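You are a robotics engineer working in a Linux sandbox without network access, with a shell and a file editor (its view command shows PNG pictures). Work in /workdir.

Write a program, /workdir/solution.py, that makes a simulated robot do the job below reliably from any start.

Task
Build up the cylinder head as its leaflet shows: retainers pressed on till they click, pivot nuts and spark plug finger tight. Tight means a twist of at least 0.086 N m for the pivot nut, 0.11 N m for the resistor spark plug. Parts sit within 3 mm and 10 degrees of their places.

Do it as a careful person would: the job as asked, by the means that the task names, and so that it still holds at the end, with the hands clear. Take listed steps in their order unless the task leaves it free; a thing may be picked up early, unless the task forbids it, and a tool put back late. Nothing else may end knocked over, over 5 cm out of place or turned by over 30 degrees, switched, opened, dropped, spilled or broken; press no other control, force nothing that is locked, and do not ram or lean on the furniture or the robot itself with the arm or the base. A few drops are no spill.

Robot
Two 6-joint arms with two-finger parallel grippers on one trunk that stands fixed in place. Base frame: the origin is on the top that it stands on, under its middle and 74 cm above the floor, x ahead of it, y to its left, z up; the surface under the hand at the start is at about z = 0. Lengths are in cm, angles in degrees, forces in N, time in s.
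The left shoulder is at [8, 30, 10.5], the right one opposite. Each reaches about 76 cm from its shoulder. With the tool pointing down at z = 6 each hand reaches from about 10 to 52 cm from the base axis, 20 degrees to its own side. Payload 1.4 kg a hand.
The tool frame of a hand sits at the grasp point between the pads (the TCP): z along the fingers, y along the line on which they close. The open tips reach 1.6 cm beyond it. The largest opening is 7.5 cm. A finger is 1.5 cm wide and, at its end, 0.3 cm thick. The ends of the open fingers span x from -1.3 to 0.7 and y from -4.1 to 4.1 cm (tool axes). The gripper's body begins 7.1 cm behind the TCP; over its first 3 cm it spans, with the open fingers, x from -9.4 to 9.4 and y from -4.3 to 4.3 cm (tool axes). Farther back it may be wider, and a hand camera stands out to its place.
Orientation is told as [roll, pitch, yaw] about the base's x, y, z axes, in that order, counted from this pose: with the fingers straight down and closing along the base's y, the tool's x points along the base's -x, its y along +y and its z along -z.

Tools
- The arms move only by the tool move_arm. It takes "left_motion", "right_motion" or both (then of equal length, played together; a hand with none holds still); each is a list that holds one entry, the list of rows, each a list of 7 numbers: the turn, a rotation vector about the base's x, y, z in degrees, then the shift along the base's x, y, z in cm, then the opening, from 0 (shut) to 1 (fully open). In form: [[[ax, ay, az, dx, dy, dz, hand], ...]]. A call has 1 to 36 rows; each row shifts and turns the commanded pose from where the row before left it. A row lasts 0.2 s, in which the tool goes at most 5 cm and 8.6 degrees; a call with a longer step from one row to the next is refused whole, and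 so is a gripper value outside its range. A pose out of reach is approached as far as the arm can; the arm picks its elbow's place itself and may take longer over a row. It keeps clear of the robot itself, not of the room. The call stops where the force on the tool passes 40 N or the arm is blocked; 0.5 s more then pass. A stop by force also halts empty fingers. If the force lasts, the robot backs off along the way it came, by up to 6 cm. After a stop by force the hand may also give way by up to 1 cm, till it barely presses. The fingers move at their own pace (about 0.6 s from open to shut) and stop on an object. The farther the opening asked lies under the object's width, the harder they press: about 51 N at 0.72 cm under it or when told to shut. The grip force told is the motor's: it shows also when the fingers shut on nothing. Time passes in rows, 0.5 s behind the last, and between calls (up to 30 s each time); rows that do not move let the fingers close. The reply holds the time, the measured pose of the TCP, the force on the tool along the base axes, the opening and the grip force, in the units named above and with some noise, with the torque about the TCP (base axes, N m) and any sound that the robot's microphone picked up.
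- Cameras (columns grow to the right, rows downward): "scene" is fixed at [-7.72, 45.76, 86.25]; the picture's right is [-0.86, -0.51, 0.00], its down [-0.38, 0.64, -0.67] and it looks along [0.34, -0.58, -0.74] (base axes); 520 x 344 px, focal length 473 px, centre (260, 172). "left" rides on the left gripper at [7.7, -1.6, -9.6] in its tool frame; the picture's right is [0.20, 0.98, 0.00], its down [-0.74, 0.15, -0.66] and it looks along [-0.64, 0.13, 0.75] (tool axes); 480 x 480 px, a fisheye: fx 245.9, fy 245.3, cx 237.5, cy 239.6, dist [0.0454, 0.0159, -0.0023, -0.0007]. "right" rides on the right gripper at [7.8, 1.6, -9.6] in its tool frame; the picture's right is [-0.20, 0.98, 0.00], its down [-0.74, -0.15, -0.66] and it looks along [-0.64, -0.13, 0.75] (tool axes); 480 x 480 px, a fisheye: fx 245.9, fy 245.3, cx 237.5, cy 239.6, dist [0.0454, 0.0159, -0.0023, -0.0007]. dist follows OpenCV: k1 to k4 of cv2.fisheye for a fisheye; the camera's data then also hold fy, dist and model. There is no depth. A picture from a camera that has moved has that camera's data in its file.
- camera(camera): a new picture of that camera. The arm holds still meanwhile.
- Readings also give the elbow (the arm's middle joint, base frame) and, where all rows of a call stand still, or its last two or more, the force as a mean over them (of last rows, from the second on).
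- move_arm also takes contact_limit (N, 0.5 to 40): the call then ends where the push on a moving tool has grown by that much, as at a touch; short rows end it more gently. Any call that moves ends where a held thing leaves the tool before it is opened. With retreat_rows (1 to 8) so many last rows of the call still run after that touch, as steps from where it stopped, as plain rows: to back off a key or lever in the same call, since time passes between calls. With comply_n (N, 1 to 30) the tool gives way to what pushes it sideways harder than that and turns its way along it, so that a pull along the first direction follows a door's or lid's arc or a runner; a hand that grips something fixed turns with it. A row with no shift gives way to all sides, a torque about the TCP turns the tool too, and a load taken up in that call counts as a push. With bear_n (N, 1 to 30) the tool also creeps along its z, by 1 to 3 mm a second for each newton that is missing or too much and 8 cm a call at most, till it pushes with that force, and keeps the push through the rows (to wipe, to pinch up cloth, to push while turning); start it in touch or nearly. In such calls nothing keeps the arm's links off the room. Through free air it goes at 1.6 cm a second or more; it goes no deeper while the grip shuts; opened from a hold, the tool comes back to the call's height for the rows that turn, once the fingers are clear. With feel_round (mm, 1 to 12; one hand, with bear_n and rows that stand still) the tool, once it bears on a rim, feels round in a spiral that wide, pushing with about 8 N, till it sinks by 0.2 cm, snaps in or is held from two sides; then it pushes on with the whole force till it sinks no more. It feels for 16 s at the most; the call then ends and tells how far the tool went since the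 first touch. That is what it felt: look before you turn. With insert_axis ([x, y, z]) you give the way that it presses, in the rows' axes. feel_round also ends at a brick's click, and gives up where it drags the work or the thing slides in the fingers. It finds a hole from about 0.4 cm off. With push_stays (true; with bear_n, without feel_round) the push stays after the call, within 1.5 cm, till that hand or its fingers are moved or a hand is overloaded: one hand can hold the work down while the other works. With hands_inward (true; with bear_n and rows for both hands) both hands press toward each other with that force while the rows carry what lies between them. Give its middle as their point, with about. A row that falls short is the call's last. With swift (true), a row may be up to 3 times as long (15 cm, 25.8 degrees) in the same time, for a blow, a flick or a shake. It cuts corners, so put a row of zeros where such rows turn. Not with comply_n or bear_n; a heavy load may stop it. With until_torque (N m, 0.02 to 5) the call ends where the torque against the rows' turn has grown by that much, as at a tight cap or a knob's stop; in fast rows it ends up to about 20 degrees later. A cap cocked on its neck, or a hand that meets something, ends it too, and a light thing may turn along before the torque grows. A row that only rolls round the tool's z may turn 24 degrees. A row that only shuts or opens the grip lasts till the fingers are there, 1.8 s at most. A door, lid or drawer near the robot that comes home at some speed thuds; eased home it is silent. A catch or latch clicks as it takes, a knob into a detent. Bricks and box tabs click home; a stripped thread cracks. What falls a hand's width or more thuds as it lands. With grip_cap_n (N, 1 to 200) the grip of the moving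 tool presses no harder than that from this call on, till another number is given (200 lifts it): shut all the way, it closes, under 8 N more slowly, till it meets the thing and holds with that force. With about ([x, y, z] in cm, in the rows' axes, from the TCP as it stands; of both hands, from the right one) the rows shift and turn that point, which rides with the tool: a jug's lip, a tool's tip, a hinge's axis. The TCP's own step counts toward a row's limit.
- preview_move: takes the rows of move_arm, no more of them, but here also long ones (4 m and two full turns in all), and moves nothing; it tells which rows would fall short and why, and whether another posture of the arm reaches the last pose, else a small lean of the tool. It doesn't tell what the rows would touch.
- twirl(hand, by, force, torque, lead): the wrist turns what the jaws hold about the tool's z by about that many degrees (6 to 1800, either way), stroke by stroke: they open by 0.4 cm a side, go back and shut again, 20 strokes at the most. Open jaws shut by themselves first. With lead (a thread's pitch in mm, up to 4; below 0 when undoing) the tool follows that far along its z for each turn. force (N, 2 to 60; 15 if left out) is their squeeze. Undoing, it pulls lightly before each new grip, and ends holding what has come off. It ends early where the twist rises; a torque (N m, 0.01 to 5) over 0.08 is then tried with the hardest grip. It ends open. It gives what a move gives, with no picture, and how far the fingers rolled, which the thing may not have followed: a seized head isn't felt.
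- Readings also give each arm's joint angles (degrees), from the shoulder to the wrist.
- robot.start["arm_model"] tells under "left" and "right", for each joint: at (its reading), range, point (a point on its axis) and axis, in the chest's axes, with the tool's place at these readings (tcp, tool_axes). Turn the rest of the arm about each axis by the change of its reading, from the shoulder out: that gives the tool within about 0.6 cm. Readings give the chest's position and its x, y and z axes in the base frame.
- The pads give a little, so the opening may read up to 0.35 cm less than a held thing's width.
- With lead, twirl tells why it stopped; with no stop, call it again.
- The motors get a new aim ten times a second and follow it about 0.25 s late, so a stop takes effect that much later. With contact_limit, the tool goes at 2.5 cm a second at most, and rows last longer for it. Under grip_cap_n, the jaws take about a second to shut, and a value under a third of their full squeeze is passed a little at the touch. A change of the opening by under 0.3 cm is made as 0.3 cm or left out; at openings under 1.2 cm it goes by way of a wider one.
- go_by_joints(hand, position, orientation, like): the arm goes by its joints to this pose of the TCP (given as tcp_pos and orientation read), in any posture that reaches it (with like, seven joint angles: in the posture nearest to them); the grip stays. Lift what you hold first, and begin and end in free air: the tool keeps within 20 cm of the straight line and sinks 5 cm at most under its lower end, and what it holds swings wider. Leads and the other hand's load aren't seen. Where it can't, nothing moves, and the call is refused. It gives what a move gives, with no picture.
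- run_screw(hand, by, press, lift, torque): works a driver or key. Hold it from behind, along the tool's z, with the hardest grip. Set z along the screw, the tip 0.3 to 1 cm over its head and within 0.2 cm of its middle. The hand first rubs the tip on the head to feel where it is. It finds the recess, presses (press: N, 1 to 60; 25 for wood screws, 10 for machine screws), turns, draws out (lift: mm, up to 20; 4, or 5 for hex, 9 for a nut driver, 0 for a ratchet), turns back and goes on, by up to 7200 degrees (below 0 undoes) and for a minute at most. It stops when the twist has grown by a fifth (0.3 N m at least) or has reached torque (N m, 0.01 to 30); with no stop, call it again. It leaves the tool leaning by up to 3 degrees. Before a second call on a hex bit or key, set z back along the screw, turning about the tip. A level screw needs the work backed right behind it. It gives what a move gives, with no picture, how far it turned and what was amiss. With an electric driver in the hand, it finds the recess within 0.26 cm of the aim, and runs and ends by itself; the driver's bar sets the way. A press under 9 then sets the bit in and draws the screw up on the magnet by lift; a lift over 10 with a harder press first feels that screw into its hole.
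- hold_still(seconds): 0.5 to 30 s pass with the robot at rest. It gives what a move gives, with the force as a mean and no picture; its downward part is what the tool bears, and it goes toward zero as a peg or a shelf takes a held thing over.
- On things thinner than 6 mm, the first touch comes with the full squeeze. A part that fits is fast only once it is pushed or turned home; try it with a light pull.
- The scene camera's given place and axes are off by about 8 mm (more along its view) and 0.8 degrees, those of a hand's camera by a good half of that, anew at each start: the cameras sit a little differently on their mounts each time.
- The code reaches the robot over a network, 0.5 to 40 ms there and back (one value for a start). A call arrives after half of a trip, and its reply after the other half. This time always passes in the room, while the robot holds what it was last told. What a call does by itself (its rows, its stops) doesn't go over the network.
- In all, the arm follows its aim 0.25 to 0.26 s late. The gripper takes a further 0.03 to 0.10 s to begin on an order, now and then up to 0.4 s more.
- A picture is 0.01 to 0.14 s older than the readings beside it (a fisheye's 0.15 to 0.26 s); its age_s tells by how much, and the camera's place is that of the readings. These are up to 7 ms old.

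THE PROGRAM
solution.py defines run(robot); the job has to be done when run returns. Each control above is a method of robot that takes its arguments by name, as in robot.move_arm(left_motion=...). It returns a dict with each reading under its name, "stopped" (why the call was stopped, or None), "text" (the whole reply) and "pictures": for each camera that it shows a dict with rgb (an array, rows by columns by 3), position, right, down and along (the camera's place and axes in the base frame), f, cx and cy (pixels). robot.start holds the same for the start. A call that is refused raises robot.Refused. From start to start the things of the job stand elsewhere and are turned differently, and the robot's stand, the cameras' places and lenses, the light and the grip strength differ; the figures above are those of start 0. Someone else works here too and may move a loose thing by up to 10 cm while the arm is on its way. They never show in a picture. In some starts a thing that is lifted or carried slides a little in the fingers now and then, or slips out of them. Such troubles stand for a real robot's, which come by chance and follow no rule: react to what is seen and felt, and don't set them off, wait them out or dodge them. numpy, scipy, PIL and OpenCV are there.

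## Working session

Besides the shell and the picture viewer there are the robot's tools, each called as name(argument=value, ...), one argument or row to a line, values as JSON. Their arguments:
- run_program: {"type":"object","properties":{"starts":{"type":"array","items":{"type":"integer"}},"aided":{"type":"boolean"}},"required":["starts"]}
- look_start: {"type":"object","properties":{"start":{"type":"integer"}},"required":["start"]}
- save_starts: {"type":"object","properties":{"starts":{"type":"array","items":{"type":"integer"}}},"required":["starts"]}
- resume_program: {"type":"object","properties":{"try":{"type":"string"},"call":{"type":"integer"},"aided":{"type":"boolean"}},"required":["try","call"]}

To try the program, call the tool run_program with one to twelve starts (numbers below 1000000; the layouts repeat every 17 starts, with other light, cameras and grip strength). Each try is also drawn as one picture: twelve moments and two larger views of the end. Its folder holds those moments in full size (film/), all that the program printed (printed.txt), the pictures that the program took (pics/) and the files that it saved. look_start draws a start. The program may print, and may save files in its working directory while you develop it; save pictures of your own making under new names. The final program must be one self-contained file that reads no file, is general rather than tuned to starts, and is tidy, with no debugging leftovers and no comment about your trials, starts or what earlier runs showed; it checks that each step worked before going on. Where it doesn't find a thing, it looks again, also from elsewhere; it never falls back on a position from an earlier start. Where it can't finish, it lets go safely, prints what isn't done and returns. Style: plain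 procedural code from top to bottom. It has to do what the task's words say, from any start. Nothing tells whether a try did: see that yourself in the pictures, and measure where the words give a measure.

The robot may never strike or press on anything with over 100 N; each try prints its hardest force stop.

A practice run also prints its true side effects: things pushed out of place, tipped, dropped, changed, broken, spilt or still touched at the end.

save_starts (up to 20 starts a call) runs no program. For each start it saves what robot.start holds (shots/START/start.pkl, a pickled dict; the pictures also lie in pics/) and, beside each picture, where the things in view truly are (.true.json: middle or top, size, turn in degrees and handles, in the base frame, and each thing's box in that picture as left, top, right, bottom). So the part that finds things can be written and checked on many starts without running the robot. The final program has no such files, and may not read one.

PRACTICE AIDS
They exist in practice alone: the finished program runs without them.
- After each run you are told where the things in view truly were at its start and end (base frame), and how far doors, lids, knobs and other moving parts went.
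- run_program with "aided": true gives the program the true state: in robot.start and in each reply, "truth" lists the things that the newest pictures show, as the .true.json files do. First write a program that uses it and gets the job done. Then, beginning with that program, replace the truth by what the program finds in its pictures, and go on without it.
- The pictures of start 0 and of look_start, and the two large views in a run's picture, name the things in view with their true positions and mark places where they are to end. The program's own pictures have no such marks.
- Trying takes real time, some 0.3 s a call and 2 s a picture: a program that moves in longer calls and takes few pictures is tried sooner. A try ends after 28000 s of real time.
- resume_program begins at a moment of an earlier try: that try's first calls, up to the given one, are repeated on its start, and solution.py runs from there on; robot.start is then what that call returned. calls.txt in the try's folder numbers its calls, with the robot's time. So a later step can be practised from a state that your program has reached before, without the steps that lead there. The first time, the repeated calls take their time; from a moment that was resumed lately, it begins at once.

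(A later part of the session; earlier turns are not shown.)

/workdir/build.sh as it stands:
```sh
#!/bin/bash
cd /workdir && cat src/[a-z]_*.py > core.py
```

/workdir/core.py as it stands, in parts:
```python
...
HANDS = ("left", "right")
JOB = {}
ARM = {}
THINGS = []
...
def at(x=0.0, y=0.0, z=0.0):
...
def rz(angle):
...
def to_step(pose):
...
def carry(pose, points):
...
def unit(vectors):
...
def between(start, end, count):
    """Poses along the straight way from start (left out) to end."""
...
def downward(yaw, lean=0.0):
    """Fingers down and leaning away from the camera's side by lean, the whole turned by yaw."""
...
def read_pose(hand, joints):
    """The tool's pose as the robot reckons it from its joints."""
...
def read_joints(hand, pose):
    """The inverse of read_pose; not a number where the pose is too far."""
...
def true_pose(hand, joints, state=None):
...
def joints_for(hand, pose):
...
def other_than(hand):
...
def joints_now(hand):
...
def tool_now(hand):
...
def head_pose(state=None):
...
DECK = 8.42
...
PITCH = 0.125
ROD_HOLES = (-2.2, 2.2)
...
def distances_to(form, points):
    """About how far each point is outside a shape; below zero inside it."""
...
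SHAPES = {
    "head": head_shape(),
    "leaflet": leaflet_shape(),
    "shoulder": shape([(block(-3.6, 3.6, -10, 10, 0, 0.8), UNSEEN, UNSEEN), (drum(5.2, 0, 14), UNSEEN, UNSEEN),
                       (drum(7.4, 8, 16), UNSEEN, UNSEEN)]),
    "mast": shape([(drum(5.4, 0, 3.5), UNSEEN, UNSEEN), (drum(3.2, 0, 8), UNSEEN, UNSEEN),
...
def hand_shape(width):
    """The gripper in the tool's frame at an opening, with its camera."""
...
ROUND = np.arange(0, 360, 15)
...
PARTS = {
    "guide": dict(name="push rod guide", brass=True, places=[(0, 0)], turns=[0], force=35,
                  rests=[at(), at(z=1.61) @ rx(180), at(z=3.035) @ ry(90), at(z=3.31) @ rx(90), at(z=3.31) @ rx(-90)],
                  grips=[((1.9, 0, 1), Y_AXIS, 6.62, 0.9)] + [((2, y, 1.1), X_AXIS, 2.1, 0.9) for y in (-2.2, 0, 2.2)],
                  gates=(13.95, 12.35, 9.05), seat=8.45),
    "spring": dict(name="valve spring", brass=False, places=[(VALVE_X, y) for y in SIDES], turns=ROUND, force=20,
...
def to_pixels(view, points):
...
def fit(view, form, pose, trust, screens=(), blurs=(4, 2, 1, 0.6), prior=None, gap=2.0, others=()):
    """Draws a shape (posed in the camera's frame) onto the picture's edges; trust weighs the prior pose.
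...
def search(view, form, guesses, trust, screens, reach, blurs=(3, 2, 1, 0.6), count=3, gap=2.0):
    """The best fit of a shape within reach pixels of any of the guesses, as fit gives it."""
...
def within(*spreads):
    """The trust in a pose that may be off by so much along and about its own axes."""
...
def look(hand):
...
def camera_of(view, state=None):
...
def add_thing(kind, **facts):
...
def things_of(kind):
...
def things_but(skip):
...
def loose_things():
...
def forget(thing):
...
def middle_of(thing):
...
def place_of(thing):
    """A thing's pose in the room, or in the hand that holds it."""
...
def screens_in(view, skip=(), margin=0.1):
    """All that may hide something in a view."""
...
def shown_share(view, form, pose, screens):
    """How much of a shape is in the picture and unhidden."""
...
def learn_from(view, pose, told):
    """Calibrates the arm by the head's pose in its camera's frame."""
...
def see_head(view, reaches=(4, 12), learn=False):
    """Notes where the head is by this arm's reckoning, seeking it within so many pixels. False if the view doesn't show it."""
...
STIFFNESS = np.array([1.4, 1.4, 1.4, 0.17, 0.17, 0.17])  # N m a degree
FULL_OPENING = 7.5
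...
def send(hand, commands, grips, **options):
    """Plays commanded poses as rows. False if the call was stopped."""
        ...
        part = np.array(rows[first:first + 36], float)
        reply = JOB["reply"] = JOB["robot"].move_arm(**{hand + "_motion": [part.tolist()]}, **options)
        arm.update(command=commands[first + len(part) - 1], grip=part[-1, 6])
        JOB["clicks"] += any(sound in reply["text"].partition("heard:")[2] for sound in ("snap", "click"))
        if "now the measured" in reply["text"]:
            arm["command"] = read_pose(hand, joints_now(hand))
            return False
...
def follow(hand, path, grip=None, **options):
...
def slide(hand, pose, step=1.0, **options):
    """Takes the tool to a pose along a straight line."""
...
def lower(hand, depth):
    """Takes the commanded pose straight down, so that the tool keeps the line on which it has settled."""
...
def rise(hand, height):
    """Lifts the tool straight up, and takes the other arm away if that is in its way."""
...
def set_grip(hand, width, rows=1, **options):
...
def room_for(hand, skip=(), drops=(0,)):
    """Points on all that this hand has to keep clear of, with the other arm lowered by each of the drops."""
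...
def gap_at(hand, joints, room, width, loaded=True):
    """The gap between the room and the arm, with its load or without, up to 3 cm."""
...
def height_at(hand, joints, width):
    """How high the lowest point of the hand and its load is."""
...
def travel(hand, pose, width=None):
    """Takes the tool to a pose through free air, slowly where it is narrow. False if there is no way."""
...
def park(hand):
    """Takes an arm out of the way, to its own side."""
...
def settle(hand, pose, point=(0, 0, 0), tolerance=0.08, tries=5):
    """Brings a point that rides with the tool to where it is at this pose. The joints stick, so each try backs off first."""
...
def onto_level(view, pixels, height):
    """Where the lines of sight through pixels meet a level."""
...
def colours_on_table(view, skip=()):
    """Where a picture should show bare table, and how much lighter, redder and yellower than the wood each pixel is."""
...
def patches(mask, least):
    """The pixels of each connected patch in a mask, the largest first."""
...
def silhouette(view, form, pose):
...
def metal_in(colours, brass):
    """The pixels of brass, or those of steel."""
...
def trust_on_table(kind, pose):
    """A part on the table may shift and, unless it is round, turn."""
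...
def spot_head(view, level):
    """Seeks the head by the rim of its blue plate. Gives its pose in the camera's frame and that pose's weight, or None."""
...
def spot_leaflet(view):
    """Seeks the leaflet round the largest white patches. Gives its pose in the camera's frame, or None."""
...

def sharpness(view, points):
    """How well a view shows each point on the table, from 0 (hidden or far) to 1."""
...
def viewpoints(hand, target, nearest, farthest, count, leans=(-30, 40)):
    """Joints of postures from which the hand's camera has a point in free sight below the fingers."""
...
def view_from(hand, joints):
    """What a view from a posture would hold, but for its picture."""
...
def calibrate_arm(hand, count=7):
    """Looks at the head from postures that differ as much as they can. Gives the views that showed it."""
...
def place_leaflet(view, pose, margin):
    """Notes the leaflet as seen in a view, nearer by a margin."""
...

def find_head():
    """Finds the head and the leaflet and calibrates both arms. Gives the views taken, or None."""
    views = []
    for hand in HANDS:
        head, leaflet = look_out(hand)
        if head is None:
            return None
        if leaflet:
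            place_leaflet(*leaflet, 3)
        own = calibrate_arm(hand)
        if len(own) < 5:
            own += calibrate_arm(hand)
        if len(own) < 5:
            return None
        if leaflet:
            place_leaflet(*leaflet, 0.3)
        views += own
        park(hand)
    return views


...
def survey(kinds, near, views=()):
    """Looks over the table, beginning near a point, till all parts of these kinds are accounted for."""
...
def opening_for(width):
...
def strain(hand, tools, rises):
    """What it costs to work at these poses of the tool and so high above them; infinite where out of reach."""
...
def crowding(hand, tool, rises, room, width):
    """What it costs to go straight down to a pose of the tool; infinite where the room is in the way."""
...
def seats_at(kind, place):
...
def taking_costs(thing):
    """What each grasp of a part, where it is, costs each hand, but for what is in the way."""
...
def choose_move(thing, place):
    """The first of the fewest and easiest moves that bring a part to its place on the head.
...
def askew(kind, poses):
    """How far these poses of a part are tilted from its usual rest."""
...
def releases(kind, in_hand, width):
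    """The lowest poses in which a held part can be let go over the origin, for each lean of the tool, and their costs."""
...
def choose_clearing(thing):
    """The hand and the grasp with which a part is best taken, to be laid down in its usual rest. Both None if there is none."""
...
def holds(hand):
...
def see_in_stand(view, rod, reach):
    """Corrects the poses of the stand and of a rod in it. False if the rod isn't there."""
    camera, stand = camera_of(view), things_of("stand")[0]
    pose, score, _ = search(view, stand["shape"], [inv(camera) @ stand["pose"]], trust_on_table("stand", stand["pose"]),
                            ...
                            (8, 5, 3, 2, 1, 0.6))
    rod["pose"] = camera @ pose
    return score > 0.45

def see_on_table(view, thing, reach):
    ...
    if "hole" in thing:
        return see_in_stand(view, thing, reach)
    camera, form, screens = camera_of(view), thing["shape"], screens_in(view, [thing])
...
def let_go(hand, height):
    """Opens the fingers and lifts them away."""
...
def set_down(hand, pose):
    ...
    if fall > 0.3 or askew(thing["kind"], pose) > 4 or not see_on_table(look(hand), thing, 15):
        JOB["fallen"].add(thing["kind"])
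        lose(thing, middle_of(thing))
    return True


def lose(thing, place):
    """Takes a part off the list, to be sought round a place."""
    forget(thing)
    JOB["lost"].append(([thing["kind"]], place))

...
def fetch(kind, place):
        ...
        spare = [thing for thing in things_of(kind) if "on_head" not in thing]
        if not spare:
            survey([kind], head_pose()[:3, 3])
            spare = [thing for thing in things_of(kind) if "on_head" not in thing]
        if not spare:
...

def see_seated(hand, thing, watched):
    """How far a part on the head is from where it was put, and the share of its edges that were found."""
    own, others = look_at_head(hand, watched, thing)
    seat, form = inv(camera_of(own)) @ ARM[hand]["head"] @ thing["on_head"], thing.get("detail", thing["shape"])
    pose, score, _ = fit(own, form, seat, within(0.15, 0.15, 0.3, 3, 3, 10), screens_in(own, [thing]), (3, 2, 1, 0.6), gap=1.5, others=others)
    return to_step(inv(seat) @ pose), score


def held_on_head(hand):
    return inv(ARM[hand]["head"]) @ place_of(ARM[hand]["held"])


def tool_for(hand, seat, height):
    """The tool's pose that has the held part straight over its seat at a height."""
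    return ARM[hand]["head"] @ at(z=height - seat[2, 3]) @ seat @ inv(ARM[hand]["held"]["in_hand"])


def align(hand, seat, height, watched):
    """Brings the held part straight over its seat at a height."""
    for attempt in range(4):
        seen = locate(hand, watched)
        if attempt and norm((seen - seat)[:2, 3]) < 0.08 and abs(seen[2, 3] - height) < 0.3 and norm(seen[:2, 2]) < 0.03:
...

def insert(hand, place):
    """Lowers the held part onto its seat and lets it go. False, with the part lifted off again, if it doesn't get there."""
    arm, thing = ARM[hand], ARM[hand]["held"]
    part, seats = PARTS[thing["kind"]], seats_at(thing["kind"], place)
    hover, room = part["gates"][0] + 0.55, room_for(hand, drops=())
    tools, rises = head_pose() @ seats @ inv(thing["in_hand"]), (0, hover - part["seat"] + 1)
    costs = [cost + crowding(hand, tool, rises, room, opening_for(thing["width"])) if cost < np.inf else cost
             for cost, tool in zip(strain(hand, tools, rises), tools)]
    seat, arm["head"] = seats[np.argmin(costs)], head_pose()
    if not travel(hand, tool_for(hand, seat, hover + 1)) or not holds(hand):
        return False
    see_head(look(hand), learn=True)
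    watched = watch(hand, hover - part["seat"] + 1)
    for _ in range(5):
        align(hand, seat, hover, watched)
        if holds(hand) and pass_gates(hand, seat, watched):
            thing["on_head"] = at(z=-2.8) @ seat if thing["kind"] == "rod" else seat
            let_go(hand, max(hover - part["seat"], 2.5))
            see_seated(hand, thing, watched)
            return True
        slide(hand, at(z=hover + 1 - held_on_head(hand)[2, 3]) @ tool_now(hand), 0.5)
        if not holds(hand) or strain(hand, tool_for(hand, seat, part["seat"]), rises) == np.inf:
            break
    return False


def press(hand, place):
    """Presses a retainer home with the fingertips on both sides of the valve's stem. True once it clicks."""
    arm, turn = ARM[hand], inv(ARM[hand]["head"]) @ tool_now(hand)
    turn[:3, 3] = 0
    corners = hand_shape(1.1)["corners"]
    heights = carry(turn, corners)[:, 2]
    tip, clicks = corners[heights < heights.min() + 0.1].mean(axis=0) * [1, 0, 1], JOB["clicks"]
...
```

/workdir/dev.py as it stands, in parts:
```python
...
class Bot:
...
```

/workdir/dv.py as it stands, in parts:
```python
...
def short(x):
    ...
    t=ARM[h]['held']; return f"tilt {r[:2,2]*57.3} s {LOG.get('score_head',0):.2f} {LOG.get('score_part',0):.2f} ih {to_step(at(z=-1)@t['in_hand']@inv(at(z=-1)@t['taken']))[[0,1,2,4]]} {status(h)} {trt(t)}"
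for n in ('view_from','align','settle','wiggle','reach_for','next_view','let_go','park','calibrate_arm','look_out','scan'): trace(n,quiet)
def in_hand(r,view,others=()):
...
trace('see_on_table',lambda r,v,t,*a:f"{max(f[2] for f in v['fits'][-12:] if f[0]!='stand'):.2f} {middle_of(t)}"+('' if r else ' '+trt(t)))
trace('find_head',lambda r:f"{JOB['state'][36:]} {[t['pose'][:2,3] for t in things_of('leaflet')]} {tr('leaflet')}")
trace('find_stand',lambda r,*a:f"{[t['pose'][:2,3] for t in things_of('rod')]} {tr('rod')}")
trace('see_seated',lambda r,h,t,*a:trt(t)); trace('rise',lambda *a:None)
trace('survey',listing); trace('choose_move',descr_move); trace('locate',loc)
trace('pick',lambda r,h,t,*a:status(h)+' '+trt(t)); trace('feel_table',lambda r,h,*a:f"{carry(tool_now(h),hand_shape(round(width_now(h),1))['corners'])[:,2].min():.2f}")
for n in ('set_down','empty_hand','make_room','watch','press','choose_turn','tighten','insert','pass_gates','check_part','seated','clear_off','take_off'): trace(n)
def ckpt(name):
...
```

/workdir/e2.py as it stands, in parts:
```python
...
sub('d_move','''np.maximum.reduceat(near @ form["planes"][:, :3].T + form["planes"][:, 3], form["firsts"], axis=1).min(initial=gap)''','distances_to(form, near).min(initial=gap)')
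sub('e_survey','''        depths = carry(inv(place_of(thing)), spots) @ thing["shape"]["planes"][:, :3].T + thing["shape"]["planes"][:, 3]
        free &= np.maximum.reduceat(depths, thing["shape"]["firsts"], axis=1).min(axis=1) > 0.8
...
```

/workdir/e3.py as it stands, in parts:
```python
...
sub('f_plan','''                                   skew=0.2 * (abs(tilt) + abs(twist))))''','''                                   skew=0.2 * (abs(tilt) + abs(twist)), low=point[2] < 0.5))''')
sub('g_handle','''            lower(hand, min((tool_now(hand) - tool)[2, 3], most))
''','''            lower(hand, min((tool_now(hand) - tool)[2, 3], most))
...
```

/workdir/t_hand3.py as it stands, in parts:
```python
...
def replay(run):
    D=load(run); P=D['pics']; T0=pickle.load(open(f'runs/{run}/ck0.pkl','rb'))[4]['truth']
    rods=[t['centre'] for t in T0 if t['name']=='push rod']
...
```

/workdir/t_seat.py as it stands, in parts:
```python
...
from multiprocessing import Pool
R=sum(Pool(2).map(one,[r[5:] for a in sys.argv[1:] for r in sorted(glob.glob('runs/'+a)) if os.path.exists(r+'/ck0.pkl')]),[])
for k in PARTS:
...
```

View /workdir/v/a.png

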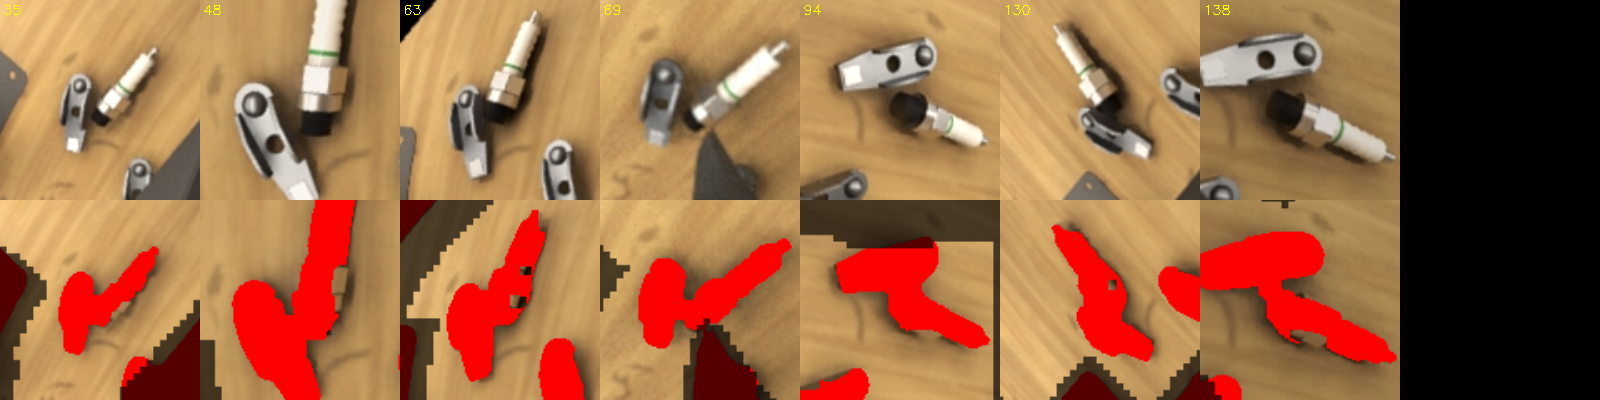

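```bash
cd /workdir && cat > e4.py <<'EOF'
from ed import *
func('e_find','recognise','''
def covering(view, form, pose, patch):
    """The pose, slid over the table, at which a shape covers a part of a patch best."""
    mask, drawn = np.zeros((480, 480), np.uint8), silhouette(view, form, pose).astype(np.uint8)
    mask[patch[:, 1], patch[:, 0]] = 1
    left, top, width, height = cv2.boundingRect(cv2.dilate(drawn, np.ones((7, 7))))
    if not width:
        return pose
    corner = cv2.minMaxLoc(cv2.matchTemplate(mask, drawn[top:top + height, left:left + width], cv2.TM_CCOEFF))[3]
    camera, middle = camera_of(view), carry(pose, [form["middle"]])
    pixel = to_pixels(view, middle)[0]
    before, after = onto_level(view, [pixel, pixel + corner - [left, top]], carry(camera, middle)[0, 2])
    return inv(camera) @ at(*after - before) @ camera @ pose


def recognise(view, patch, metal, bare, brass, whole):
    """The part that explains a patch of metal best, as a whole or else in part: its merit, kind and pose."""
    camera, screens, found = camera_of(view), screens_in(view, loose_things()), [(0, None, None)]
    for kind, rest in [(kind, rest) for kind, part in PARTS.items() if part["brass"] == brass
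                       for rest in part["rests"][:None if kind in JOB["fallen"] else kind != "rod"]]:
        form, trust = SHAPES[kind], trust_on_table(kind, rest)
        middle = carry(rest, [form["middle"]])[0]
        place = onto_level(view, [patch.mean(axis=0)], middle[2])[0]
        turns = ROUND[:1] if len(PARTS[kind]["turns"]) > 1 and abs(rest[2, 2]) > 0.9 else ROUND
        guesses = inv(camera) @ at(*place[:2]) @ rz(turns) @ at(*-middle[:2]) @ rest
        size = len(patch) / (silhouette(view, form, guesses[0]).sum() + 1)
        if 0.3 < size < 3 if whole else size > 1.25:
            guesses = guesses if whole else [covering(view, form, guess, patch) for guess in guesses]
            pose, score, _ = search(view, form, guesses, trust, screens, 6, count=4, gap=1.5)
            drawn = silhouette(view, form, pose)
            around = cv2.dilate(drawn.astype(np.uint8), np.ones((11, 11))) > 0
            around[patch[:, 1], patch[:, 0]] |= whole
            overlap = (drawn & metal & bare).sum() / (((drawn | metal & around) & bare).sum() + 1)
            found.append(((score + overlap) * (shown_share(view, form, pose, screens) > 0.88), kind, camera @ pose))
    return max(found, key=lambda result: result[0])
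''')
EOF
python e4.py && ./build.sh && cat > t_part.py <<'EOF'
from dv import *
import glob
def one(run):
    D=load(run); out=[]; T=pickle.load(open(f'runs/{run}/ck0.pkl','rb')); c0=T[3]; T=T[4]['truth']; seen={}
    V=[v for v in D['pics'] if v['call']<=c0 and ('next_view' in v['tag'] or 'calibrate_arm' in v['tag'])]
    for v in V:
        for t in v['truth']: seen[(t['name'],*t['centre'])]=t
    for v in V:
        enter(run,v); JOB['state']=pickle.load(open(f'runs/{run}/ck0.pkl','rb'))[0]['state']
        bare,col=colours_on_table(v,loose_things()); eye=camera_of(v)[:3,3]
        for brass in(True,False):
            m=metal_in(col,brass)
            for p in patches(m&bare,12):
                place=onto_level(v,[p.mean(0)],.8)[0]; d=norm(place-eye)
                if .6<len(p)*(d/v['f'])**2<60 and d<34 and eye[2]-.8>.65*d:
                    a=recognise(v,p,m,bare,brass,True)
                    if a[0]>1.3: continue
                    b=recognise(v,p,m,bare,brass,False)
                    if b[0]>1.15:
                        mid=carry(b[2],[SHAPES[b[1]]['middle']])[0]
                        ok=any(NAMES.get(t['name'])==b[1] and norm((t['centre']-mid)[:2])<2.2 for t in seen.values())
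                        out.append((ok,b[1],round(float(b[0]),2),run[-2:],v['call']))
    return out
from multiprocessing import Pool
R=sum(Pool(2).map(one,[r[5:] for a in sys.argv[1:] for r in sorted(glob.glob('runs/'+a)) if os.path.exists(r+'/ck0.pkl')]),[])
for ok in(True,False): print(ok,sorted([r[1:] for r in R if r[0]==ok],key=lambda r:-r[1])[:30])
EOF
export OMP_NUM_THREADS=1; time python t_part.py '030_*' '029_*'
```

```text
True [('rocker', 1.61, '33', 77), ('rocker', 1.6, '30', 94), ('rocker', 1.59, '30', 35), ('rocker', 1.59, '33', 131), ('plug', 1.57, '30', 69), ('rocker', 1.57, '33', 115), ('plug', 1.57, '36', 14), ('plug', 1.55, '36', 39), ('rocker', 1.54, '33', 39), ('plug', 1.52, '30', 48), ('rocker', 1.51, '30', 130), ('rocker', 1.51, '33', 57), ('rocker', 1.5, '30', 63), ('rocker', 1.48, '33', 117), ('rocker', 1.47, '30', 138)]
False [('plug', 1.56, '33', 45), ('retainer', 1.31, '29', 52), ('spring', 1.26, '12', 47), ('nut', 1.24, 't0', 31), ('nut', 1.2, '35', 29), ('nut', 1.19, 't4', 59), ('nut', 1.18, 't1', 20), ('nut', 1.18, 't1', 31), ('spring', 1.17, '35', 31), ('nut', 1.17, '10', 37), ('nut', 1.17, 't5', 45), ('nut', 1.16, 't4', 18), ('nut', 1.15, 't5', 16)]
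real	2m2.590s
user	3m47.733s
sys	0m1.211s
```

```bash
cd /workdir && cat > e5.py <<'EOF'
from ed import *
sub('e_find','found.append(((score + overlap) * (shown','found.append(((score + overlap - 0.1 * (not whole)) * (shown')
func('e_find','scan','''
def note_part(merit, kind, pose):
    """Lists a part that was seen, unless a likelier one is listed in its place."""
    middle = carry(pose, [SHAPES[kind]["middle"]])
    rivals = [thing for thing in loose_things() if norm((middle_of(thing) - middle[0])[:2]) < 1.9
              or distances_to(SHAPES[kind], carry(inv(pose), [middle_of(thing)]))[0] < 0
              or distances_to(thing["shape"], carry(inv(place_of(thing)), middle))[0] < 0]
    if all(merit > thing["merit"] for thing in rivals):
        THINGS[:] = things_but(rivals)
        add_thing(kind, pose=pose, merit=merit, tried=[])


def scan(view):
    """Brings the list of loose parts up to date by a view. Gives the places of all the metal that it shows."""
    (bare, colours), camera, places = colours_on_table(view, loose_things()), camera_of(view), [np.full(3, 999.0)]
    for brass in (True, False):
        metal = metal_in(colours, brass)
        queue = patches(metal & bare, 12)
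        for patch in queue:
            place = onto_level(view, [patch.mean(axis=0)], 0.8)[0]
            distance = norm(place - camera[:3, 3])
            if not 0.6 < len(patch) * (distance / view["f"]) ** 2 < 60:
                continue
            places.append(place)
            for whole in (True, False) if distance < 34 and camera[2, 3] - 0.8 > 0.65 * distance else ():
                merit, kind, pose = recognise(view, patch, metal, bare, brass, whole)
                if merit > 1.3:
                    note_part(merit, kind, pose)
                    drawn = cv2.dilate(silhouette(view, SHAPES[kind], inv(camera) @ pose).astype(np.uint8), np.ones((7, 7)))
                    left = patch[drawn[patch[:, 1], patch[:, 0]] == 0]
                    queue += [left] * (0.2 < len(left) / len(patch) < 0.9)
                    break
    for thing in loose_things():
        middle = middle_of(thing) * [1, 1, 0] + [0, 0, 0.8]
        if norm(places - middle, axis=1).min() > 3.5 and sharpness(view, middle[None])[0] > 0.4:
            forget(thing)
    return places
''')
func('e_survey','look_out','''
def outlooks(hand):
    """Poses from which to look about: high up, and once the head is known, aimed at it."""
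    for bearing, lean in ((30, 25), (25, 55), (55, 25), (5, 25), (45, 45), (0, 50), (75, 25), (-25, 25), (40, 35), (15, 35), (60, 40)):
        yield at(*ARM[hand]["base"]) @ rz(-bearing if hand == "left" else bearing) @ at(26, 0, 20 + lean / 5) @ downward(0, lean)
    if things_of("head"):
        postures = viewpoints(hand, carry(head_pose(), [[-2, 0, 4]])[0], 28, 34, 1000)
        yield from true_pose(hand, postures[height_at(hand, postures, FULL_OPENING) > 19][:8])


def look_out(hand):
    """Looks about till it sees the head and the leaflet. Gives the head's fit, and the view of the leaflet with its pose in it."""
    head = leaflet = None
    for pose in outlooks(hand):
        if (head is None or leaflet is None) and travel(hand, pose, FULL_OPENING):
            view = look(hand)
            if head is None and (head := spot_head(view, 0.85) or spot_head(view, 0.65) or spot_head(view, 0.5)):
                seen = camera_of(view) @ head[0]
                if not things_of("head"):
                    JOB["state"][36:] = *seen[:2, 3], to_step(seen)[5]
                    add_thing("head", on_head=at())
                learn_from(view, *head)
            if leaflet is None and (pose := spot_leaflet(view)) is not None:
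                leaflet = view, pose
    return head, leaflet
''')
func('e_survey','find_head','''
def find_head():
    """Finds the head and the leaflet and calibrates both arms. Gives the views taken, or None."""
    views = {}
    for hand in HANDS * 2:
        if hand in views:
            continue
        head, leaflet = look_out(hand)
        if leaflet:
            place_leaflet(*leaflet, 3)
        own = calibrate_arm(hand) if head else []
        if 0 < len(own) < 5:
            own += calibrate_arm(hand)
        if len(own) >= 5:
            views[hand] = own
            if leaflet:
                place_leaflet(*leaflet, 0.3)
        park(hand)
    return sum(views.values(), []) if len(views) == 2 else None
''')
func('h_fit','watch','''
def watch(hand, thing, across, drops):
    """Sets a hand's camera to look at a part on or over the head, across the line of sight of a hand's camera.

    The other arm may then sink by each of the drops.
    """
    target = np.maximum(place_of(thing)[:3, 3] - [0, 0, 1], [-np.inf, -np.inf, DECK + 1])
    sight, room = unit(target - (tool_now(across) @ ARM[across]["mount"])[:3, 3]), room_for(hand, drops=drops)
    postures = viewpoints(hand, target, 17, 30, 10000, (0, 65))
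    rays = target - (true_pose(hand, postures) @ ARM[hand]["mount"])[:, :3, 3]
    merits = norm(np.cross(sight, unit(rays)), axis=1) ** 2 / norm(rays, axis=1) * (abs(unit(rays)[:, 2] + 0.5) < 0.25)
    offers = []
    for merit, posture in sorted(zip(merits, postures), key=lambda offer: -offer[0]):
        if merit > 0 and len(offers) < 30 and gap_at(hand, posture, room, FULL_OPENING) > 2:
            view = view_from(hand, posture)
            back, screens = inv(camera_of(view)), screens_in(view, [thing, *things_of("head")])
            shares = [shown_share(view, seen["shape"], back @ place_of(seen), screens) for seen in (thing, *things_of("head"))]
            offers.append((merit * shares[0] * shares[1], posture))
    for _, posture in sorted(offers, key=lambda offer: -offer[0])[:4]:
        if travel(hand, true_pose(hand, posture), FULL_OPENING) and see_head(look(hand), learn=True):
            return True
    return False
''')
func('h_fit','see_seated','''
def see_seated(hand, thing, watched):
    """The share of its edges that a part shows at its place on the head; zero if it is off that place."""
    own, others = look_at_head(hand, watched, thing)
    seat, form = inv(camera_of(own)) @ ARM[hand]["head"] @ thing["on_head"], thing.get("detail", thing["shape"])
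    pose, score, _ = fit(own, form, seat, within(0.15, 0.15, 0.3, 3, 3, 10), screens_in(own, [thing]), (3, 2, 1, 0.6), gap=1.5, others=others)
    offset = to_step(inv(seat) @ pose)
    return score * (norm(offset[:2]) < 0.6 and abs(offset[2]) < 0.6)


def seated(hand, thing, watched, likely):
    """Whether a part is at its place on the head, as seen from here or from elsewhere. An unlikely one has to show well twice."""
    scores = [0, see_seated(hand, thing, watched)]
    for attempt in range(4):
        if max(scores) > 0.36 if likely else sorted(scores)[-2] > (0.4 if thing["kind"] == "plug" else 0.53):
            return True
        park(other_than(hand))
        if attempt < 3 and watch(hand, thing, hand, (0,)):
            scores.append(see_seated(hand, thing, False))
    return False
''')
func('h_fit','insert','''
def insert(hand, place):
    """Lowers the held part onto its seat and lets it go. False if it doesn't get there: it is then lifted off again, or lost."""
    arm, thing = ARM[hand], ARM[hand]["held"]
    part, seats = PARTS[thing["kind"]], seats_at(thing["kind"], place)
    hover, room = part["gates"][0] + 0.55, room_for(hand, drops=())
    tools, rises = head_pose() @ seats @ inv(thing["in_hand"]), (0, hover - part["seat"] + 1)
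    costs = [cost + crowding(hand, tool, rises, room, opening_for(thing["width"])) if cost < np.inf else cost
             for cost, tool in zip(strain(hand, tools, rises), tools)]
    seat, arm["head"] = seats[np.argmin(costs)], head_pose()
    park(other_than(hand))
    if not travel(hand, tool_for(hand, seat, hover + 1)) or not holds(hand):
        return False
    see_head(look(hand), learn=True)
    watched = watch(other_than(hand), thing, hand, (-3, 0, rises[1] / 2, rises[1]))
    for _ in range(5):
        align(hand, seat, hover, watched)
        down = holds(hand) and pass_gates(hand, seat, watched)
        if holds(hand) and not down:
            slide(hand, at(z=hover + 1 - held_on_head(hand)[2, 3]) @ tool_now(hand), 0.5)
        if down or not holds(hand):
            rising = max(hover - held_on_head(hand)[2, 3], 2.5)
            thing["on_head"] = at(z=-2.8) @ seat if thing["kind"] == "rod" else seat
            let_go(hand, rising)
            if seated(hand, thing, watched, down):
                return True
            lose(thing, middle_of(thing), fallen=True)
            break
        if strain(hand, tool_for(hand, seat, part["seat"]), rises) == np.inf:
            break
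    return False
''')
func('h_fit','press','''
def pressing_turns(hand, place):
    """The turns of the tool over a retainer, the point of the fingertips that presses in each, and what each costs."""
    turns = downward(*np.mgrid[0:360:15, 10:31:5].reshape(2, -1))
    tip, room = np.array([0.6, 0, 1.46]), room_for(hand, drops=())
    room = cKDTree(room.data[norm(carry(inv(head_pose()), room.data)[:, :2] - place, axis=1) > 1.3])
    tools = head_pose() @ at(*place, 11.6) @ turns @ at(*-tip)
    costs = [cost + crowding(hand, tool, (0, 3), room, 1.15) + 0.005 * norm(to_step(inv(tool_now(hand)) @ tool)[3:]) if cost < np.inf else cost
             for cost, tool in zip(strain(hand, tools, (0, 4)), tools)]
    return turns, tip, np.array(costs)


def press(hand, place):
    """Presses a retainer home with the fingertips on both sides of the valve's stem. True once it clicks."""
    arm, (turns, tip, costs), clicks = ARM[hand], pressing_turns(hand, place), JOB["clicks"]

    def tips_at(height):
        return arm["head"] @ at(*place, height) @ turn @ at(*-tip)

    for _ in range(6):
        turn = turns[costs.argmin()]
        costs += 0.5 * (norm(turns - turn, axis=(1, 2)) < 0.7)
        if not travel(hand, tips_at(14.5), 1.15):
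            park(other_than(hand))
            continue
        slide(hand, tips_at(13))
        see_head(look(hand))
        settle(hand, tips_at(13), tip, 0.06)
        lower(hand, 1.2)
        start, joints = read_joints(hand, arm["command"]), joints_now(hand)
        lever = carry(read_pose(hand, joints + 0.01 * np.eye(6)), [tip])[:, 0, 2] - carry(read_pose(hand, joints), [tip])[0, 2]
        for force in (5, 10, 15, 20, 25, 30, 34, 38):
            command = read_pose(hand, start - force * np.degrees(lever) / STIFFNESS)
            if not send(hand, between(arm["command"], command, 4), [arm["grip"]] * 4) or JOB["clicks"] > clicks:
                break
        send(hand, between(arm["command"], read_pose(hand, start), 8), [arm["grip"]] * 8)
        slide(hand, tips_at(15.5))
        if JOB["clicks"] > clicks:
            return True
        park(other_than(hand))
    return False
''')
sub('g_handle','''def lose(thing, place):
    """Takes a part off the list, to be sought round a place."""
    forget(thing)
''','''def lose(thing, place, fallen=False):
    """Takes a part off the list, to be sought round a place; one that has fallen may lie in any way."""
    forget(thing)
    JOB["fallen"] |= {thing["kind"]} if fallen else set()
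''')
sub('g_handle','''        JOB["fallen"].add(thing["kind"])
        lose(thing, middle_of(thing))
''','''        lose(thing, middle_of(thing), fallen=True)
''')
sub('g_handle','''        JOB["fallen"].add(thing["kind"])
        lose(thing, tool_now(hand)[:3, 3])
''','''        lose(thing, tool_now(hand)[:3, 3], fallen=True)
''')
EOF
python e5.py && ./build.sh; grep -h "choose_turn\| tighten " runs/030_start*/log.txt runs/029_start*/log.txt | cut -c1-100 | awk '{$1="";print}' | sort | uniq -c | sort -k1,1nr | head -50; grep -h " press \|heard" runs/030_start*/log.txt runs/029_start*/log.txt | cut -c1-110 | awk '{$1="";print}' | sed 's/(.*)//' | sort | uniq -c | sort -k1,1nr | head
```

```text
     17  tighten nut -> True
      7  tighten plug -> True
      4  ! move_arm tighten ['stopped in row 2 (left hand): the torque grew by the amount asked; the c
      4  ! move_arm tighten ['stopped in row 3 (left hand): the torque grew by the amount asked; the c
      4  ! move_arm tighten ['stopped in row 3 (right hand): the torque grew by the amount asked; the
      3  ! move_arm tighten ['stopped in row 4 (right hand): the torque grew by the amount asked; the
      2  ! move_arm tighten ['stopped in row 3 (left hand): the torque grew by the amount asked; the
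      2  ! move_arm tighten ['stopped in row 4 (left hand): the torque grew by the amount asked; the c
      2  ! move_arm tighten ['stopped in row 7 (right hand): the held thing left the tool; the command
      2  choose_turn nut -> (1.98,left,30,20,120)
      1  ! move_arm tighten ["right hand out of reach, approached as far as the arm can: row 1 (row 1:
      1  ! move_arm tighten ['stopped in row 15 (right hand): the torque grew by the amount asked; th
      1  ! move_arm tighten ['stopped in row 16 (left hand): the torque grew by the amount asked; the
      1  ! move_arm tighten ['stopped in row 17 (left hand): the torque grew by the amount asked; the
      1  ! move_arm tighten ['stopped in row 18 (left hand): the torque grew by the amount asked; the
      1  ! move_arm tighten ['stopped in row 18 (right hand): the torque grew by the amount asked; the
      1  ! move_arm tighten ['stopped in row 19 (left hand): the torque grew by the amount asked; the
      1  ! move_arm tighten ['stopped in row 2 (right hand): the torque grew by the amount asked; the
      1  ! move_arm tighten ['stopped in row 4 (right hand): the held thing left the tool; the comman
      1  ! move_arm tighten ['stopped in row 5 (left hand): the torque grew by the amount asked; the c
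      1  ! move_arm tighten ['stopped in row 5 (right hand): the held thing left the tool; the comman
      1  ! move_arm tighten ['stopped in row 5 (right hand): the torque grew by the amount asked; the
      1  ! move_arm tighten ['stopped in row 6 (left hand): the held thing left the tool; the commande
      1  ! move_arm tighten ['stopped in row 7 (right hand): the held thing left the tool; the comman
      1  ! move_arm tighten ['stopped in row 7 (right hand): the torque grew by the amount asked; the
      1  choose_turn nut -> (1.59,left,15,40,120)
      1  choose_turn nut -> (1.74,left,20,40,120)
      1  choose_turn nut -> (1.75,right,25,100,120)
      1  choose_turn nut -> (1.77,left,25,20,120)
      1  choose_turn nut -> (1.82,left,20,30,120)
      1  choose_turn nut -> (1.87,left,25,20,120)
      1  choose_turn nut -> (1.90,left,20,30,120)
      1  choose_turn nut -> (1.90,right,25,90,120)
      1  choose_turn nut -> (1.97,right,30,100,120)
      1  choose_turn nut -> (1.99,right,30,100,120)
      1  choose_turn nut -> (2.00,right,30,100,120)
      1  choose_turn nut -> (2.06,left,30,30,120)
      1  choose_turn nut -> (2.09,right,30,110,120)
      1  choose_turn nut -> (2.10,right,30,90,120)
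      1  choose_turn nut -> (2.12,left,25,40,120)
      1  choose_turn nut -> (2.13,right,30,110,120)
      1  choose_turn plug -> (0.36,left,10,20,120)
      1  choose_turn plug -> (0.36,right,10,110,120)
      1  choose_turn plug -> (0.37,left,10,40,120)
      1  choose_turn plug -> (0.39,right,10,90,120)
      1  choose_turn plug -> (0.45,left,10,40,120)
      1  choose_turn plug -> (0.51,right,10,90,120)
      1  choose_turn plug -> (0.61,right,10,90,120)
      1  tighten nut -> False
     32  ! move_arm press ['heard: snap']
     22  press left  -> True
     10  press right  -> True
      4  ! move_arm press ['stopped in row 4 ; the
      2  ! move_arm press ['stopped in row 4 : the arm was blocked; the commanded pose is now the me
      1  ! move_arm pick/travel ['heard: thud']
      1  ! move_arm press ['stopped in row 3 : the force on the tool passed its limit at 41 N (the re
      1  press right  -> False
```

```bash
cd /workdir && grep -n -B8 -A3 "tighten nut -> False" runs/0{29,30}_start*/log.txt | cut -c1-230; grep -n -B3 -A3 "thud" runs/0{29,30}_start*/log.txt | cut -c1-230; grep -n "left the tool" runs/0{29,30}_start*/log.txt | grep -v tighten | cut -c1-150; grep -h "tighten" runs/030_start3[2-5]/log.txt | grep -v choose | cut -c1-100 | head -40
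```

```text
runs/029_start2/log.txt-303-[805]    ! move_arm tighten/park/travel ['right hand out of reach, approached as far as the arm can: row 13 (row 13: the arm would meet the other arm; short by 1.1 cm and 2.0 degrees)']
runs/029_start2/log.txt-304-[806]   travel right [ 21.43 -48.38  24.  ] -> False NO WAY 
runs/029_start2/log.txt-305-[807]    ! move_arm tighten/park/travel ['right hand out of reach, approached as far as the arm can: row 1 (row 1: the arm would meet the other arm; short by 1.0 cm and 2.0 degrees)']
runs/029_start2/log.txt-306-[808]   travel right [ 14.21 -52.54  24.  ] -> False NO WAY 
runs/029_start2/log.txt-307-[809]    ! move_arm tighten/park/travel ['right hand out of reach, approached as far as the arm can: row 1 (row 1: the arm would meet the other arm; short by 0.7 cm and 2.0 degrees)']
runs/029_start2/log.txt-308-[810]   travel right [ 27.75 -40.13  24.  ] -> False NO WAY 
runs/029_start2/log.txt-309-[811]   ! move_arm tighten/travel ['left hand out of reach, approached as far as the arm can: row 4 (row 4: the arm would meet the other arm; short by 0.3 cm and 2.0 degrees)']
runs/029_start2/log.txt-310-[812]  travel left [35.47  8.1  18.35] 2.93 -> False NO WAY 
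runs/029_start2/log.txt:311:[812] tighten nut -> False  
runs/029_start2/log.txt-312-[812] empty_hand left -> [42.23 11.88 18.84]  
runs/029_start2/log.txt-313-[813] empty_hand right -> [42.42 -2.61 19.56]  
runs/029_start2/log.txt-314-Not done: pivot nut, spark plug
runs/029_start4/log.txt-212-[598] empty_hand right -> [ 36.47 -10.54  20.73]  
runs/029_start4/log.txt-213-[598] choose_move rod (2.00,-2.10) -> (5.35,right,445,None) at [37.71 -9.61 17.61] lean 25 tilt 0 w 0.6 
runs/029_start4/log.txt-214-[598] choose_move rod (2.00,-2.10) -> (5.36,right,463,None) at [ 40.74 -19.65   6.15] lean 25 tilt 0 w 0.6 
runs/029_start4/log.txt:215:[600]   ! move_arm pick/travel ['heard: thud']
runs/029_start4/log.txt-216-[601]   see_on_table right rod 25 -> False 0.25 [ 40.77 -24.1   11.84] T[41.1, -19.7, 6.1] y-90.0 t2 z[0.4, 11.9] 
runs/029_start4/log.txt-217-[602] pick right rod 445 -> False F [-1.4, -0.8, -1.8] w 1.79 T[41.1, -19.7, 6.1] y-90.0 t2 z[0.4, 11.9] 
runs/029_start4/log.txt-218-[602] choose_move rod (2.00,-2.10) -> (5.35,right,463,None) at [ 40.64 -23.95  11.85] lean 25 tilt 0 w 0.6 
runs/029_start0/log.txt:45:[112]   ! move_arm pick/travel ['stopped in row 8 (right hand): the held thing left the tool; the commanded pose is now the
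runs/029_start0/log.txt:55:[114]   ! move_arm pick/travel ['stopped in row 10 (right hand): the held thing left the tool; the commanded pose is now th
runs/030_start27/log.txt:356:[1166]    ! move_arm insert/align/settle ['stopped in row 5 (left hand): the held thing left the tool; the commanded pose
runs/030_start38/log.txt:48:[136]   ! move_arm pick/rise ['stopped in row 5 (right hand): the held thing left the tool; the commanded pose is now the 
[602]  ! move_arm tighten ['stopped in row 4 (left hand): the torque grew by the amount asked; the c
[614]  ! move_arm tighten ['stopped in row 19 (left hand): the torque grew by the amount asked; the 
[618]  ! move_arm tighten ['stopped in row 2 (left hand): the torque grew by the amount asked; the c
[621] tighten nut -> True  
[729]  ! move_arm tighten ['stopped in row 16 (left hand): the torque grew by the amount asked; the 
[733]  ! move_arm tighten ['stopped in row 2 (left hand): the torque grew by the amount asked; the c
[736] tighten nut -> True  
[842]  ! move_arm tighten ['stopped in row 4 (left hand): the torque grew by the amount asked; the c
[846]  ! move_arm tighten ['stopped in row 5 (left hand): the torque grew by the amount asked; the c
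[849] tighten plug -> True  
[734]  ! move_arm tighten ['stopped in row 3 (right hand): the torque grew by the amount asked; the 
[738]  ! move_arm tighten ['stopped in row 3 (right hand): the torque grew by the amount asked; the 
[741] tighten nut -> True  
[885]  ! move_arm tighten ['stopped in row 18 (right hand): the torque grew by the amount asked; the
[889]  ! move_arm tighten ['stopped in row 2 (right hand): the torque grew by the amount asked; the 
[892] tighten nut -> True  
[1051]  ! move_arm tighten ['stopped in row 15 (right hand): the torque grew by the amount asked; th
[1055]  ! move_arm tighten ['stopped in row 7 (right hand): the torque grew by the amount asked; the
[1058] tighten plug -> True  
[778]  ! move_arm tighten ['stopped in row 4 (right hand): the torque grew by the amount asked; the 
[782]  ! move_arm tighten ['stopped in row 5 (right hand): the torque grew by the amount asked; the 
[785] tighten nut -> True  
[927]  ! move_arm tighten ['stopped in row 4 (right hand): the torque grew by the amount asked; the 
[931]  ! move_arm tighten ['stopped in row 4 (right hand): the torque grew by the amount asked; the 
[934] tighten nut -> True  
[1017]  ! move_arm tighten ['stopped in row 3 (right hand): the torque grew by the amount asked; the
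[1021]  ! move_arm tighten ['stopped in row 3 (right hand): the torque grew by the amount asked; the
[1024] tighten plug -> True  
[595]  ! move_arm tighten ['stopped in row 3 (left hand): the torque grew by the amount asked; the c
[599]  ! move_arm tighten ['stopped in row 3 (left hand): the torque grew by the amount asked; the c
[602] tighten nut -> True  
[730]  ! move_arm tighten ['stopped in row 3 (left hand): the torque grew by the amount asked; the c
[734]  ! move_arm tighten ['stopped in row 3 (left hand): the torque grew by the amount asked; the c
[737] tighten nut -> True  
[815]  ! move_arm tighten ['stopped in row 17 (left hand): the torque grew by the amount asked; the 
[819]  ! move_arm tighten ['stopped in row 2 (left hand): the torque grew by the amount asked; the c
[822] tighten plug -> True  
```

```bash
cd /workdir && cat > e6.py <<'EOF'
from ed import *
sub('h_fit','abs(offset[2]) < 0.6)','-0.7 < offset[2] < 0.35)')
func('h_fit','choose_turn','''
def choose_turn(hand, thing):
    """The cost, the lean, and the yaws from which and by which a hand can best turn a hexagon, stroke by stroke."""
    part, yaws, offers = PARTS[thing["kind"]], np.arange(180, -180, -10), []
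    opening, drop, room = opening_for(thing["width"]), part["seat"] - part["tight"], room_for(hand, [thing], drops=())
    for lean in range(5, 41, 5):
        tools = head_pose() @ at(*thing["on_head"][:2, 3], part["tight"] + part["hexagon"]) @ downward(yaws, lean) @ at(z=-1.15)
        costs = np.array([cost + crowding(hand, tool, (0, drop), room, opening) if cost < np.inf else cost
                          for cost, tool in zip(strain(hand, tools, (0, drop + 2)), tools)])
        for first, span in product(range(len(yaws)), (60, 120)):
            offers.append((np.roll(costs, -first)[:span // 10 + 1].max() + 2 * (span < 120), lean, yaws[first], span))
    return min(offers)
''')
func('h_fit','tighten','''
def screw(hand, thing, lean, first, span):
    """Turns a nut or the plug till it twice in a row resists more than its twist. True once it does."""
    arm, part, opening = ARM[hand], PARTS[thing["kind"]], opening_for(thing["width"])

    def tool_at(yaw, height):
        return arm["head"] @ at(*thing["on_head"][:3, 3]) @ at(z=height + part["hexagon"]) @ downward(yaw, lean) @ at(z=-1.15)

    clear, arm["head"] = thing["shape"]["corners"][:, 2].max() - part["hexagon"] + 1.5, head_pose()
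    park(other_than(hand))
    if not travel(hand, tool_at(first, clear), opening):
        return False
    see_head(look(hand), learn=True)
    settle(hand, tool_at(first, 0.95))
    lower(hand, 1)
    resisted = tight = False
    for _ in range(11 * 360 // span):
        set_grip(hand, 0, 3, grip_cap_n=part["force"])
        turns = np.linspace(0, span, 19)[1:]
        follow(hand, joints_for(hand, tool_at(first - turns, -0.35)), until_torque=part["twist"])
        turned = to_step(tool_at(first, 0) @ inv(tool_now(hand)))[5]
        tight, resisted = resisted and bool(JOB["reply"]["stopped"]) and turned < 85, bool(JOB["reply"]["stopped"])
        thing["on_head"] = at(z=max(-PITCH * turned / 360, part["tight"] - thing["on_head"][2, 3])) @ thing["on_head"]
        set_grip(hand, opening, 1)
        if tight:
            break
        follow(hand, joints_for(hand, tool_at(first - np.linspace(turned, 0, int(abs(turned) / 7.5) + 2)[1:], -0.05)))
    rise(hand, clear)
    return tight


def tighten(thing):
    """Screws a nut or the plug down, with the other hand if need be. True once it is tight and seen to be down."""
    ways = sorted((*choose_turn(hand, thing), hand) for hand in HANDS)
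    for cost, lean, first, span, hand in ways * 2:
        if cost < np.inf and screw(hand, thing, lean, first, span):
            thing["on_head"] = at(z=PARTS[thing["kind"]]["tight"] - thing["on_head"][2, 3]) @ thing["on_head"]
            if seated(hand, thing, False, True):
                return True
    return False
''')
sub('d_move','''        reply = JOB["reply"] = JOB["robot"].move_arm(**{hand + "_motion": [part.tolist()]}, **options)
''','''        try:
            reply = JOB["reply"] = JOB["robot"].move_arm(**{hand + "_motion": [part.tolist()]}, **options)
        except JOB["robot"].Refused:
            return False
''')
# rods back in the stand
s=open('src/g_handle.py').read(); import re
m=re.search(r'def see_in_stand.*?\n\n\n',s,re.S); open('src/g_handle.py','w').write(s.replace(m.group(0),''))
sub('e_find','def sharpness(',m.group(0)+'def sharpness(')
sub('e_find','''            forget(thing)
    return places
''','''            forget(thing)
    for y in set(ROD_HOLES) - {thing.get("hole") for thing in THINGS} if "rod" in JOB["fallen"] else ():
        rod = add_thing("rod", pose=things_of("stand")[0]["pose"] @ at(0, y, 0.4), hole=y, tried=[])
        in_sight = shown_share(view, rod["shape"], inv(camera) @ rod["pose"], screens_in(view, [rod])) > 0.65
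        if not (in_sight and norm(middle_of(rod) - camera[:3, 3]) < 30 and see_in_stand(view, rod, 8) > 0.6):
            forget(rod)
    return places
''')
sub('e_find','''False if the rod isn't there."""
    camera, stand''','''Gives the share of the rod's edges that were found."""
    camera, stand''')
sub('e_find','''    rod["pose"] = camera @ pose
    return score > 0.45''','''    rod["pose"] = camera @ pose
    return score''')
sub('g_handle','return see_in_stand(view, thing, reach)','return see_in_stand(view, thing, reach) > 0.45')
sub('g_handle','''            lose(thing, middle_of(thing))
''','''            lose(thing, middle_of(thing), fallen=kind == "rod")
''')
sub('g_handle','''        if not spare:
            survey([kind]''','''        if not spare:
            JOB["fallen"].add(kind)
            survey([kind]''')
EOF
python e6.py && ./build.sh && sed -i "s/'check_part','seated','clear_off','take_off'/'seated','choose_clearing','screw'/" dv.py && python -m pyflakes core.py 2>/dev/null; cat solution.py; grep -n "STEPS\|def fit_part2" dv.py | head -3; export OMP_NUM_THREADS=1; python - <<'EOF'
from dv import *
offline(3); JOB['state'][38]=0
for k,p in STEPS[:3]:
    t=[t for t in things_of(k) if 'on_head' not in t][0]; t['on_head']=seats_at(k,p)[0]
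t0=time.time(); turns,tip,c=pressing_turns('left',(-2.5,-2.1)); print(np.sort(c)[:5],np.isfinite(c).sum(),turns[c.argmin()][:3,2],time.time()-t0)
print(hand_shape(1.1)['corners'][:4])
for kind in PARTS:
    th=[t for t in things_of(kind) if 'on_head' not in t]
    if not th: continue
    th=th[0]; th.pop('hole',0); th['merit']=2
    for r in PARTS[kind]['rests']:
        th['pose']=at(25,-22)@rz(40)@r; t0=time.time()
        m=choose_move(th,PARTS[kind]['places'][0]); s=''
        if m[1] is None:
            h,g=choose_clearing(th)
            if h: p,c=releases(kind,inv(g['holding']),g['width']); s=f"clear {h} w {g['width']} askew {askew(kind,p[c.argmin()]):.0f} cost {c.min():.1f}"
        print(kind,r[2,:3].round(),short(m),s,round(time.time()-t0,1))
    th['pose']=at(25,40)
EOF
```

```text
import sys; sys.path.insert(0,'/workdir')
from dv import run
98:STEPS=[(kind,place) for kind,part in PARTS.items() for place in part['places']]
100:def fit_part2(kind,place,*a):
101:    n=STEPS.index((kind,place)); ckpt(n); LOG.setdefault('keep',LOG['calls']); print(f"=== step {n} {kind} {place} call {LOG['calls']} t {JOB['reply']['time_s']} cpu {time.process_time():.0f}")
[0.92 0.99 1.03 1.07 1.08] 19 [ 0.21 -0.37 -0.91] 0.059598684310913086
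[[ 0.6   0.56  1.46]
 [ 0.6   0.84  1.46]
 [-0.57  0.56  1.46]
 [-0.57  0.84  1.46]]
retainer [0. 0. 1.] (4.85,right,{},None)  1.9
retainer [ 0.  0. -1.] (inf,None,None,None) clear right w 2.2 askew 80 cost 23.2 0.4
rod [-1.  0.  0.] (16.06,right,{},[11.12 -0.98  0.3 ])  0.4
rocker [0. 0. 1.] (6.80,right,{},None)  0.7
rocker [ 0.  0. -1.] (inf,None,None,None) clear right w 1.8 askew 80 cost 23.0 0.3
rocker [0. 1. 0.] (inf,None,None,None)  0.1
rocker [ 0. -1.  0.] (inf,None,None,None) clear right w 5.95 askew 35 cost 11.0 0.1
nut [-1.  0.  0.] (13.44,right,{},[ 43.02 -42.59   0.75])  1.1
nut [0. 0. 1.] (4.73,right,{},None)  0.2
nut [ 0.  0. -1.] (inf,None,None,None) clear right w 1.73 askew 0 cost 1.1 0.2
plug [-1.  0.  0.] (13.77,right,{},[32.   16.35  0.97])  0.6
```

```bash
cd /workdir && export OMP_NUM_THREADS=1; python - <<'EOF'
from dv import *
offline(3)
for t in loose_things():
    if t['kind']!='rocker': forget(t)
th=things_of('rocker')[0]
for kind in ('rocker','guide'):
  th.update(kind=kind,shape=SHAPES[kind])
  for r in PARTS[kind]['rests'][1:]:
    out=[]
    for yaw in range(0,360,45):
        th['pose']=at(25,-22)@rz(yaw)@r
        h,g=choose_clearing(th); s='--'
        if h: p,c=releases(kind,inv(g['holding']),g['width']); s=f"{h[0]}{g['width']}/{askew(kind,p[c.argmin()]):.0f}/{g['skew']:.0f}"
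        out.append(s)
    print(kind,r[2,:3].round(),*out,np.isfinite(taking_costs(th)).sum())
EOF
```

```text
rocker [ 0.  0. -1.] l1.8/85/3 r1.8/80/3 r1.8/80/0 l1.8/85/3 l1.8/85/3 r1.8/80/3 r1.8/80/0 l1.8/80/3 639
rocker [0. 1. 0.] r5.95/35/0 -- -- -- r5.95/50/0 -- -- -- 20
rocker [ 0. -1.  0.] r5.95/50/0 -- -- -- r5.95/35/0 -- -- -- 20
guide [ 0.  0. -1.] r2.1/115/3 -- l2.1/105/0 -- r2.1/80/0 l2.1/85/0 r2.1/95/3 -- 60
guide [-1.  0.  0.] -- -- r6.62/45/0 -- -- -- r6.62/30/2 -- 53
guide [0. 1. 0.] r2.1/0/3 r2.1/30/0 r2.1/25/2 r2.1/30/2 l2.1/15/3 l2.1/0/0 r2.1/20/5 r2.1/0/2 129
guide [ 0. -1.  0.] r2.1/35/0 l2.1/10/0 r2.1/0/2 -- r2.1/0/0 r2.1/15/3 r2.1/30/0 l2.1/0/2 173
```

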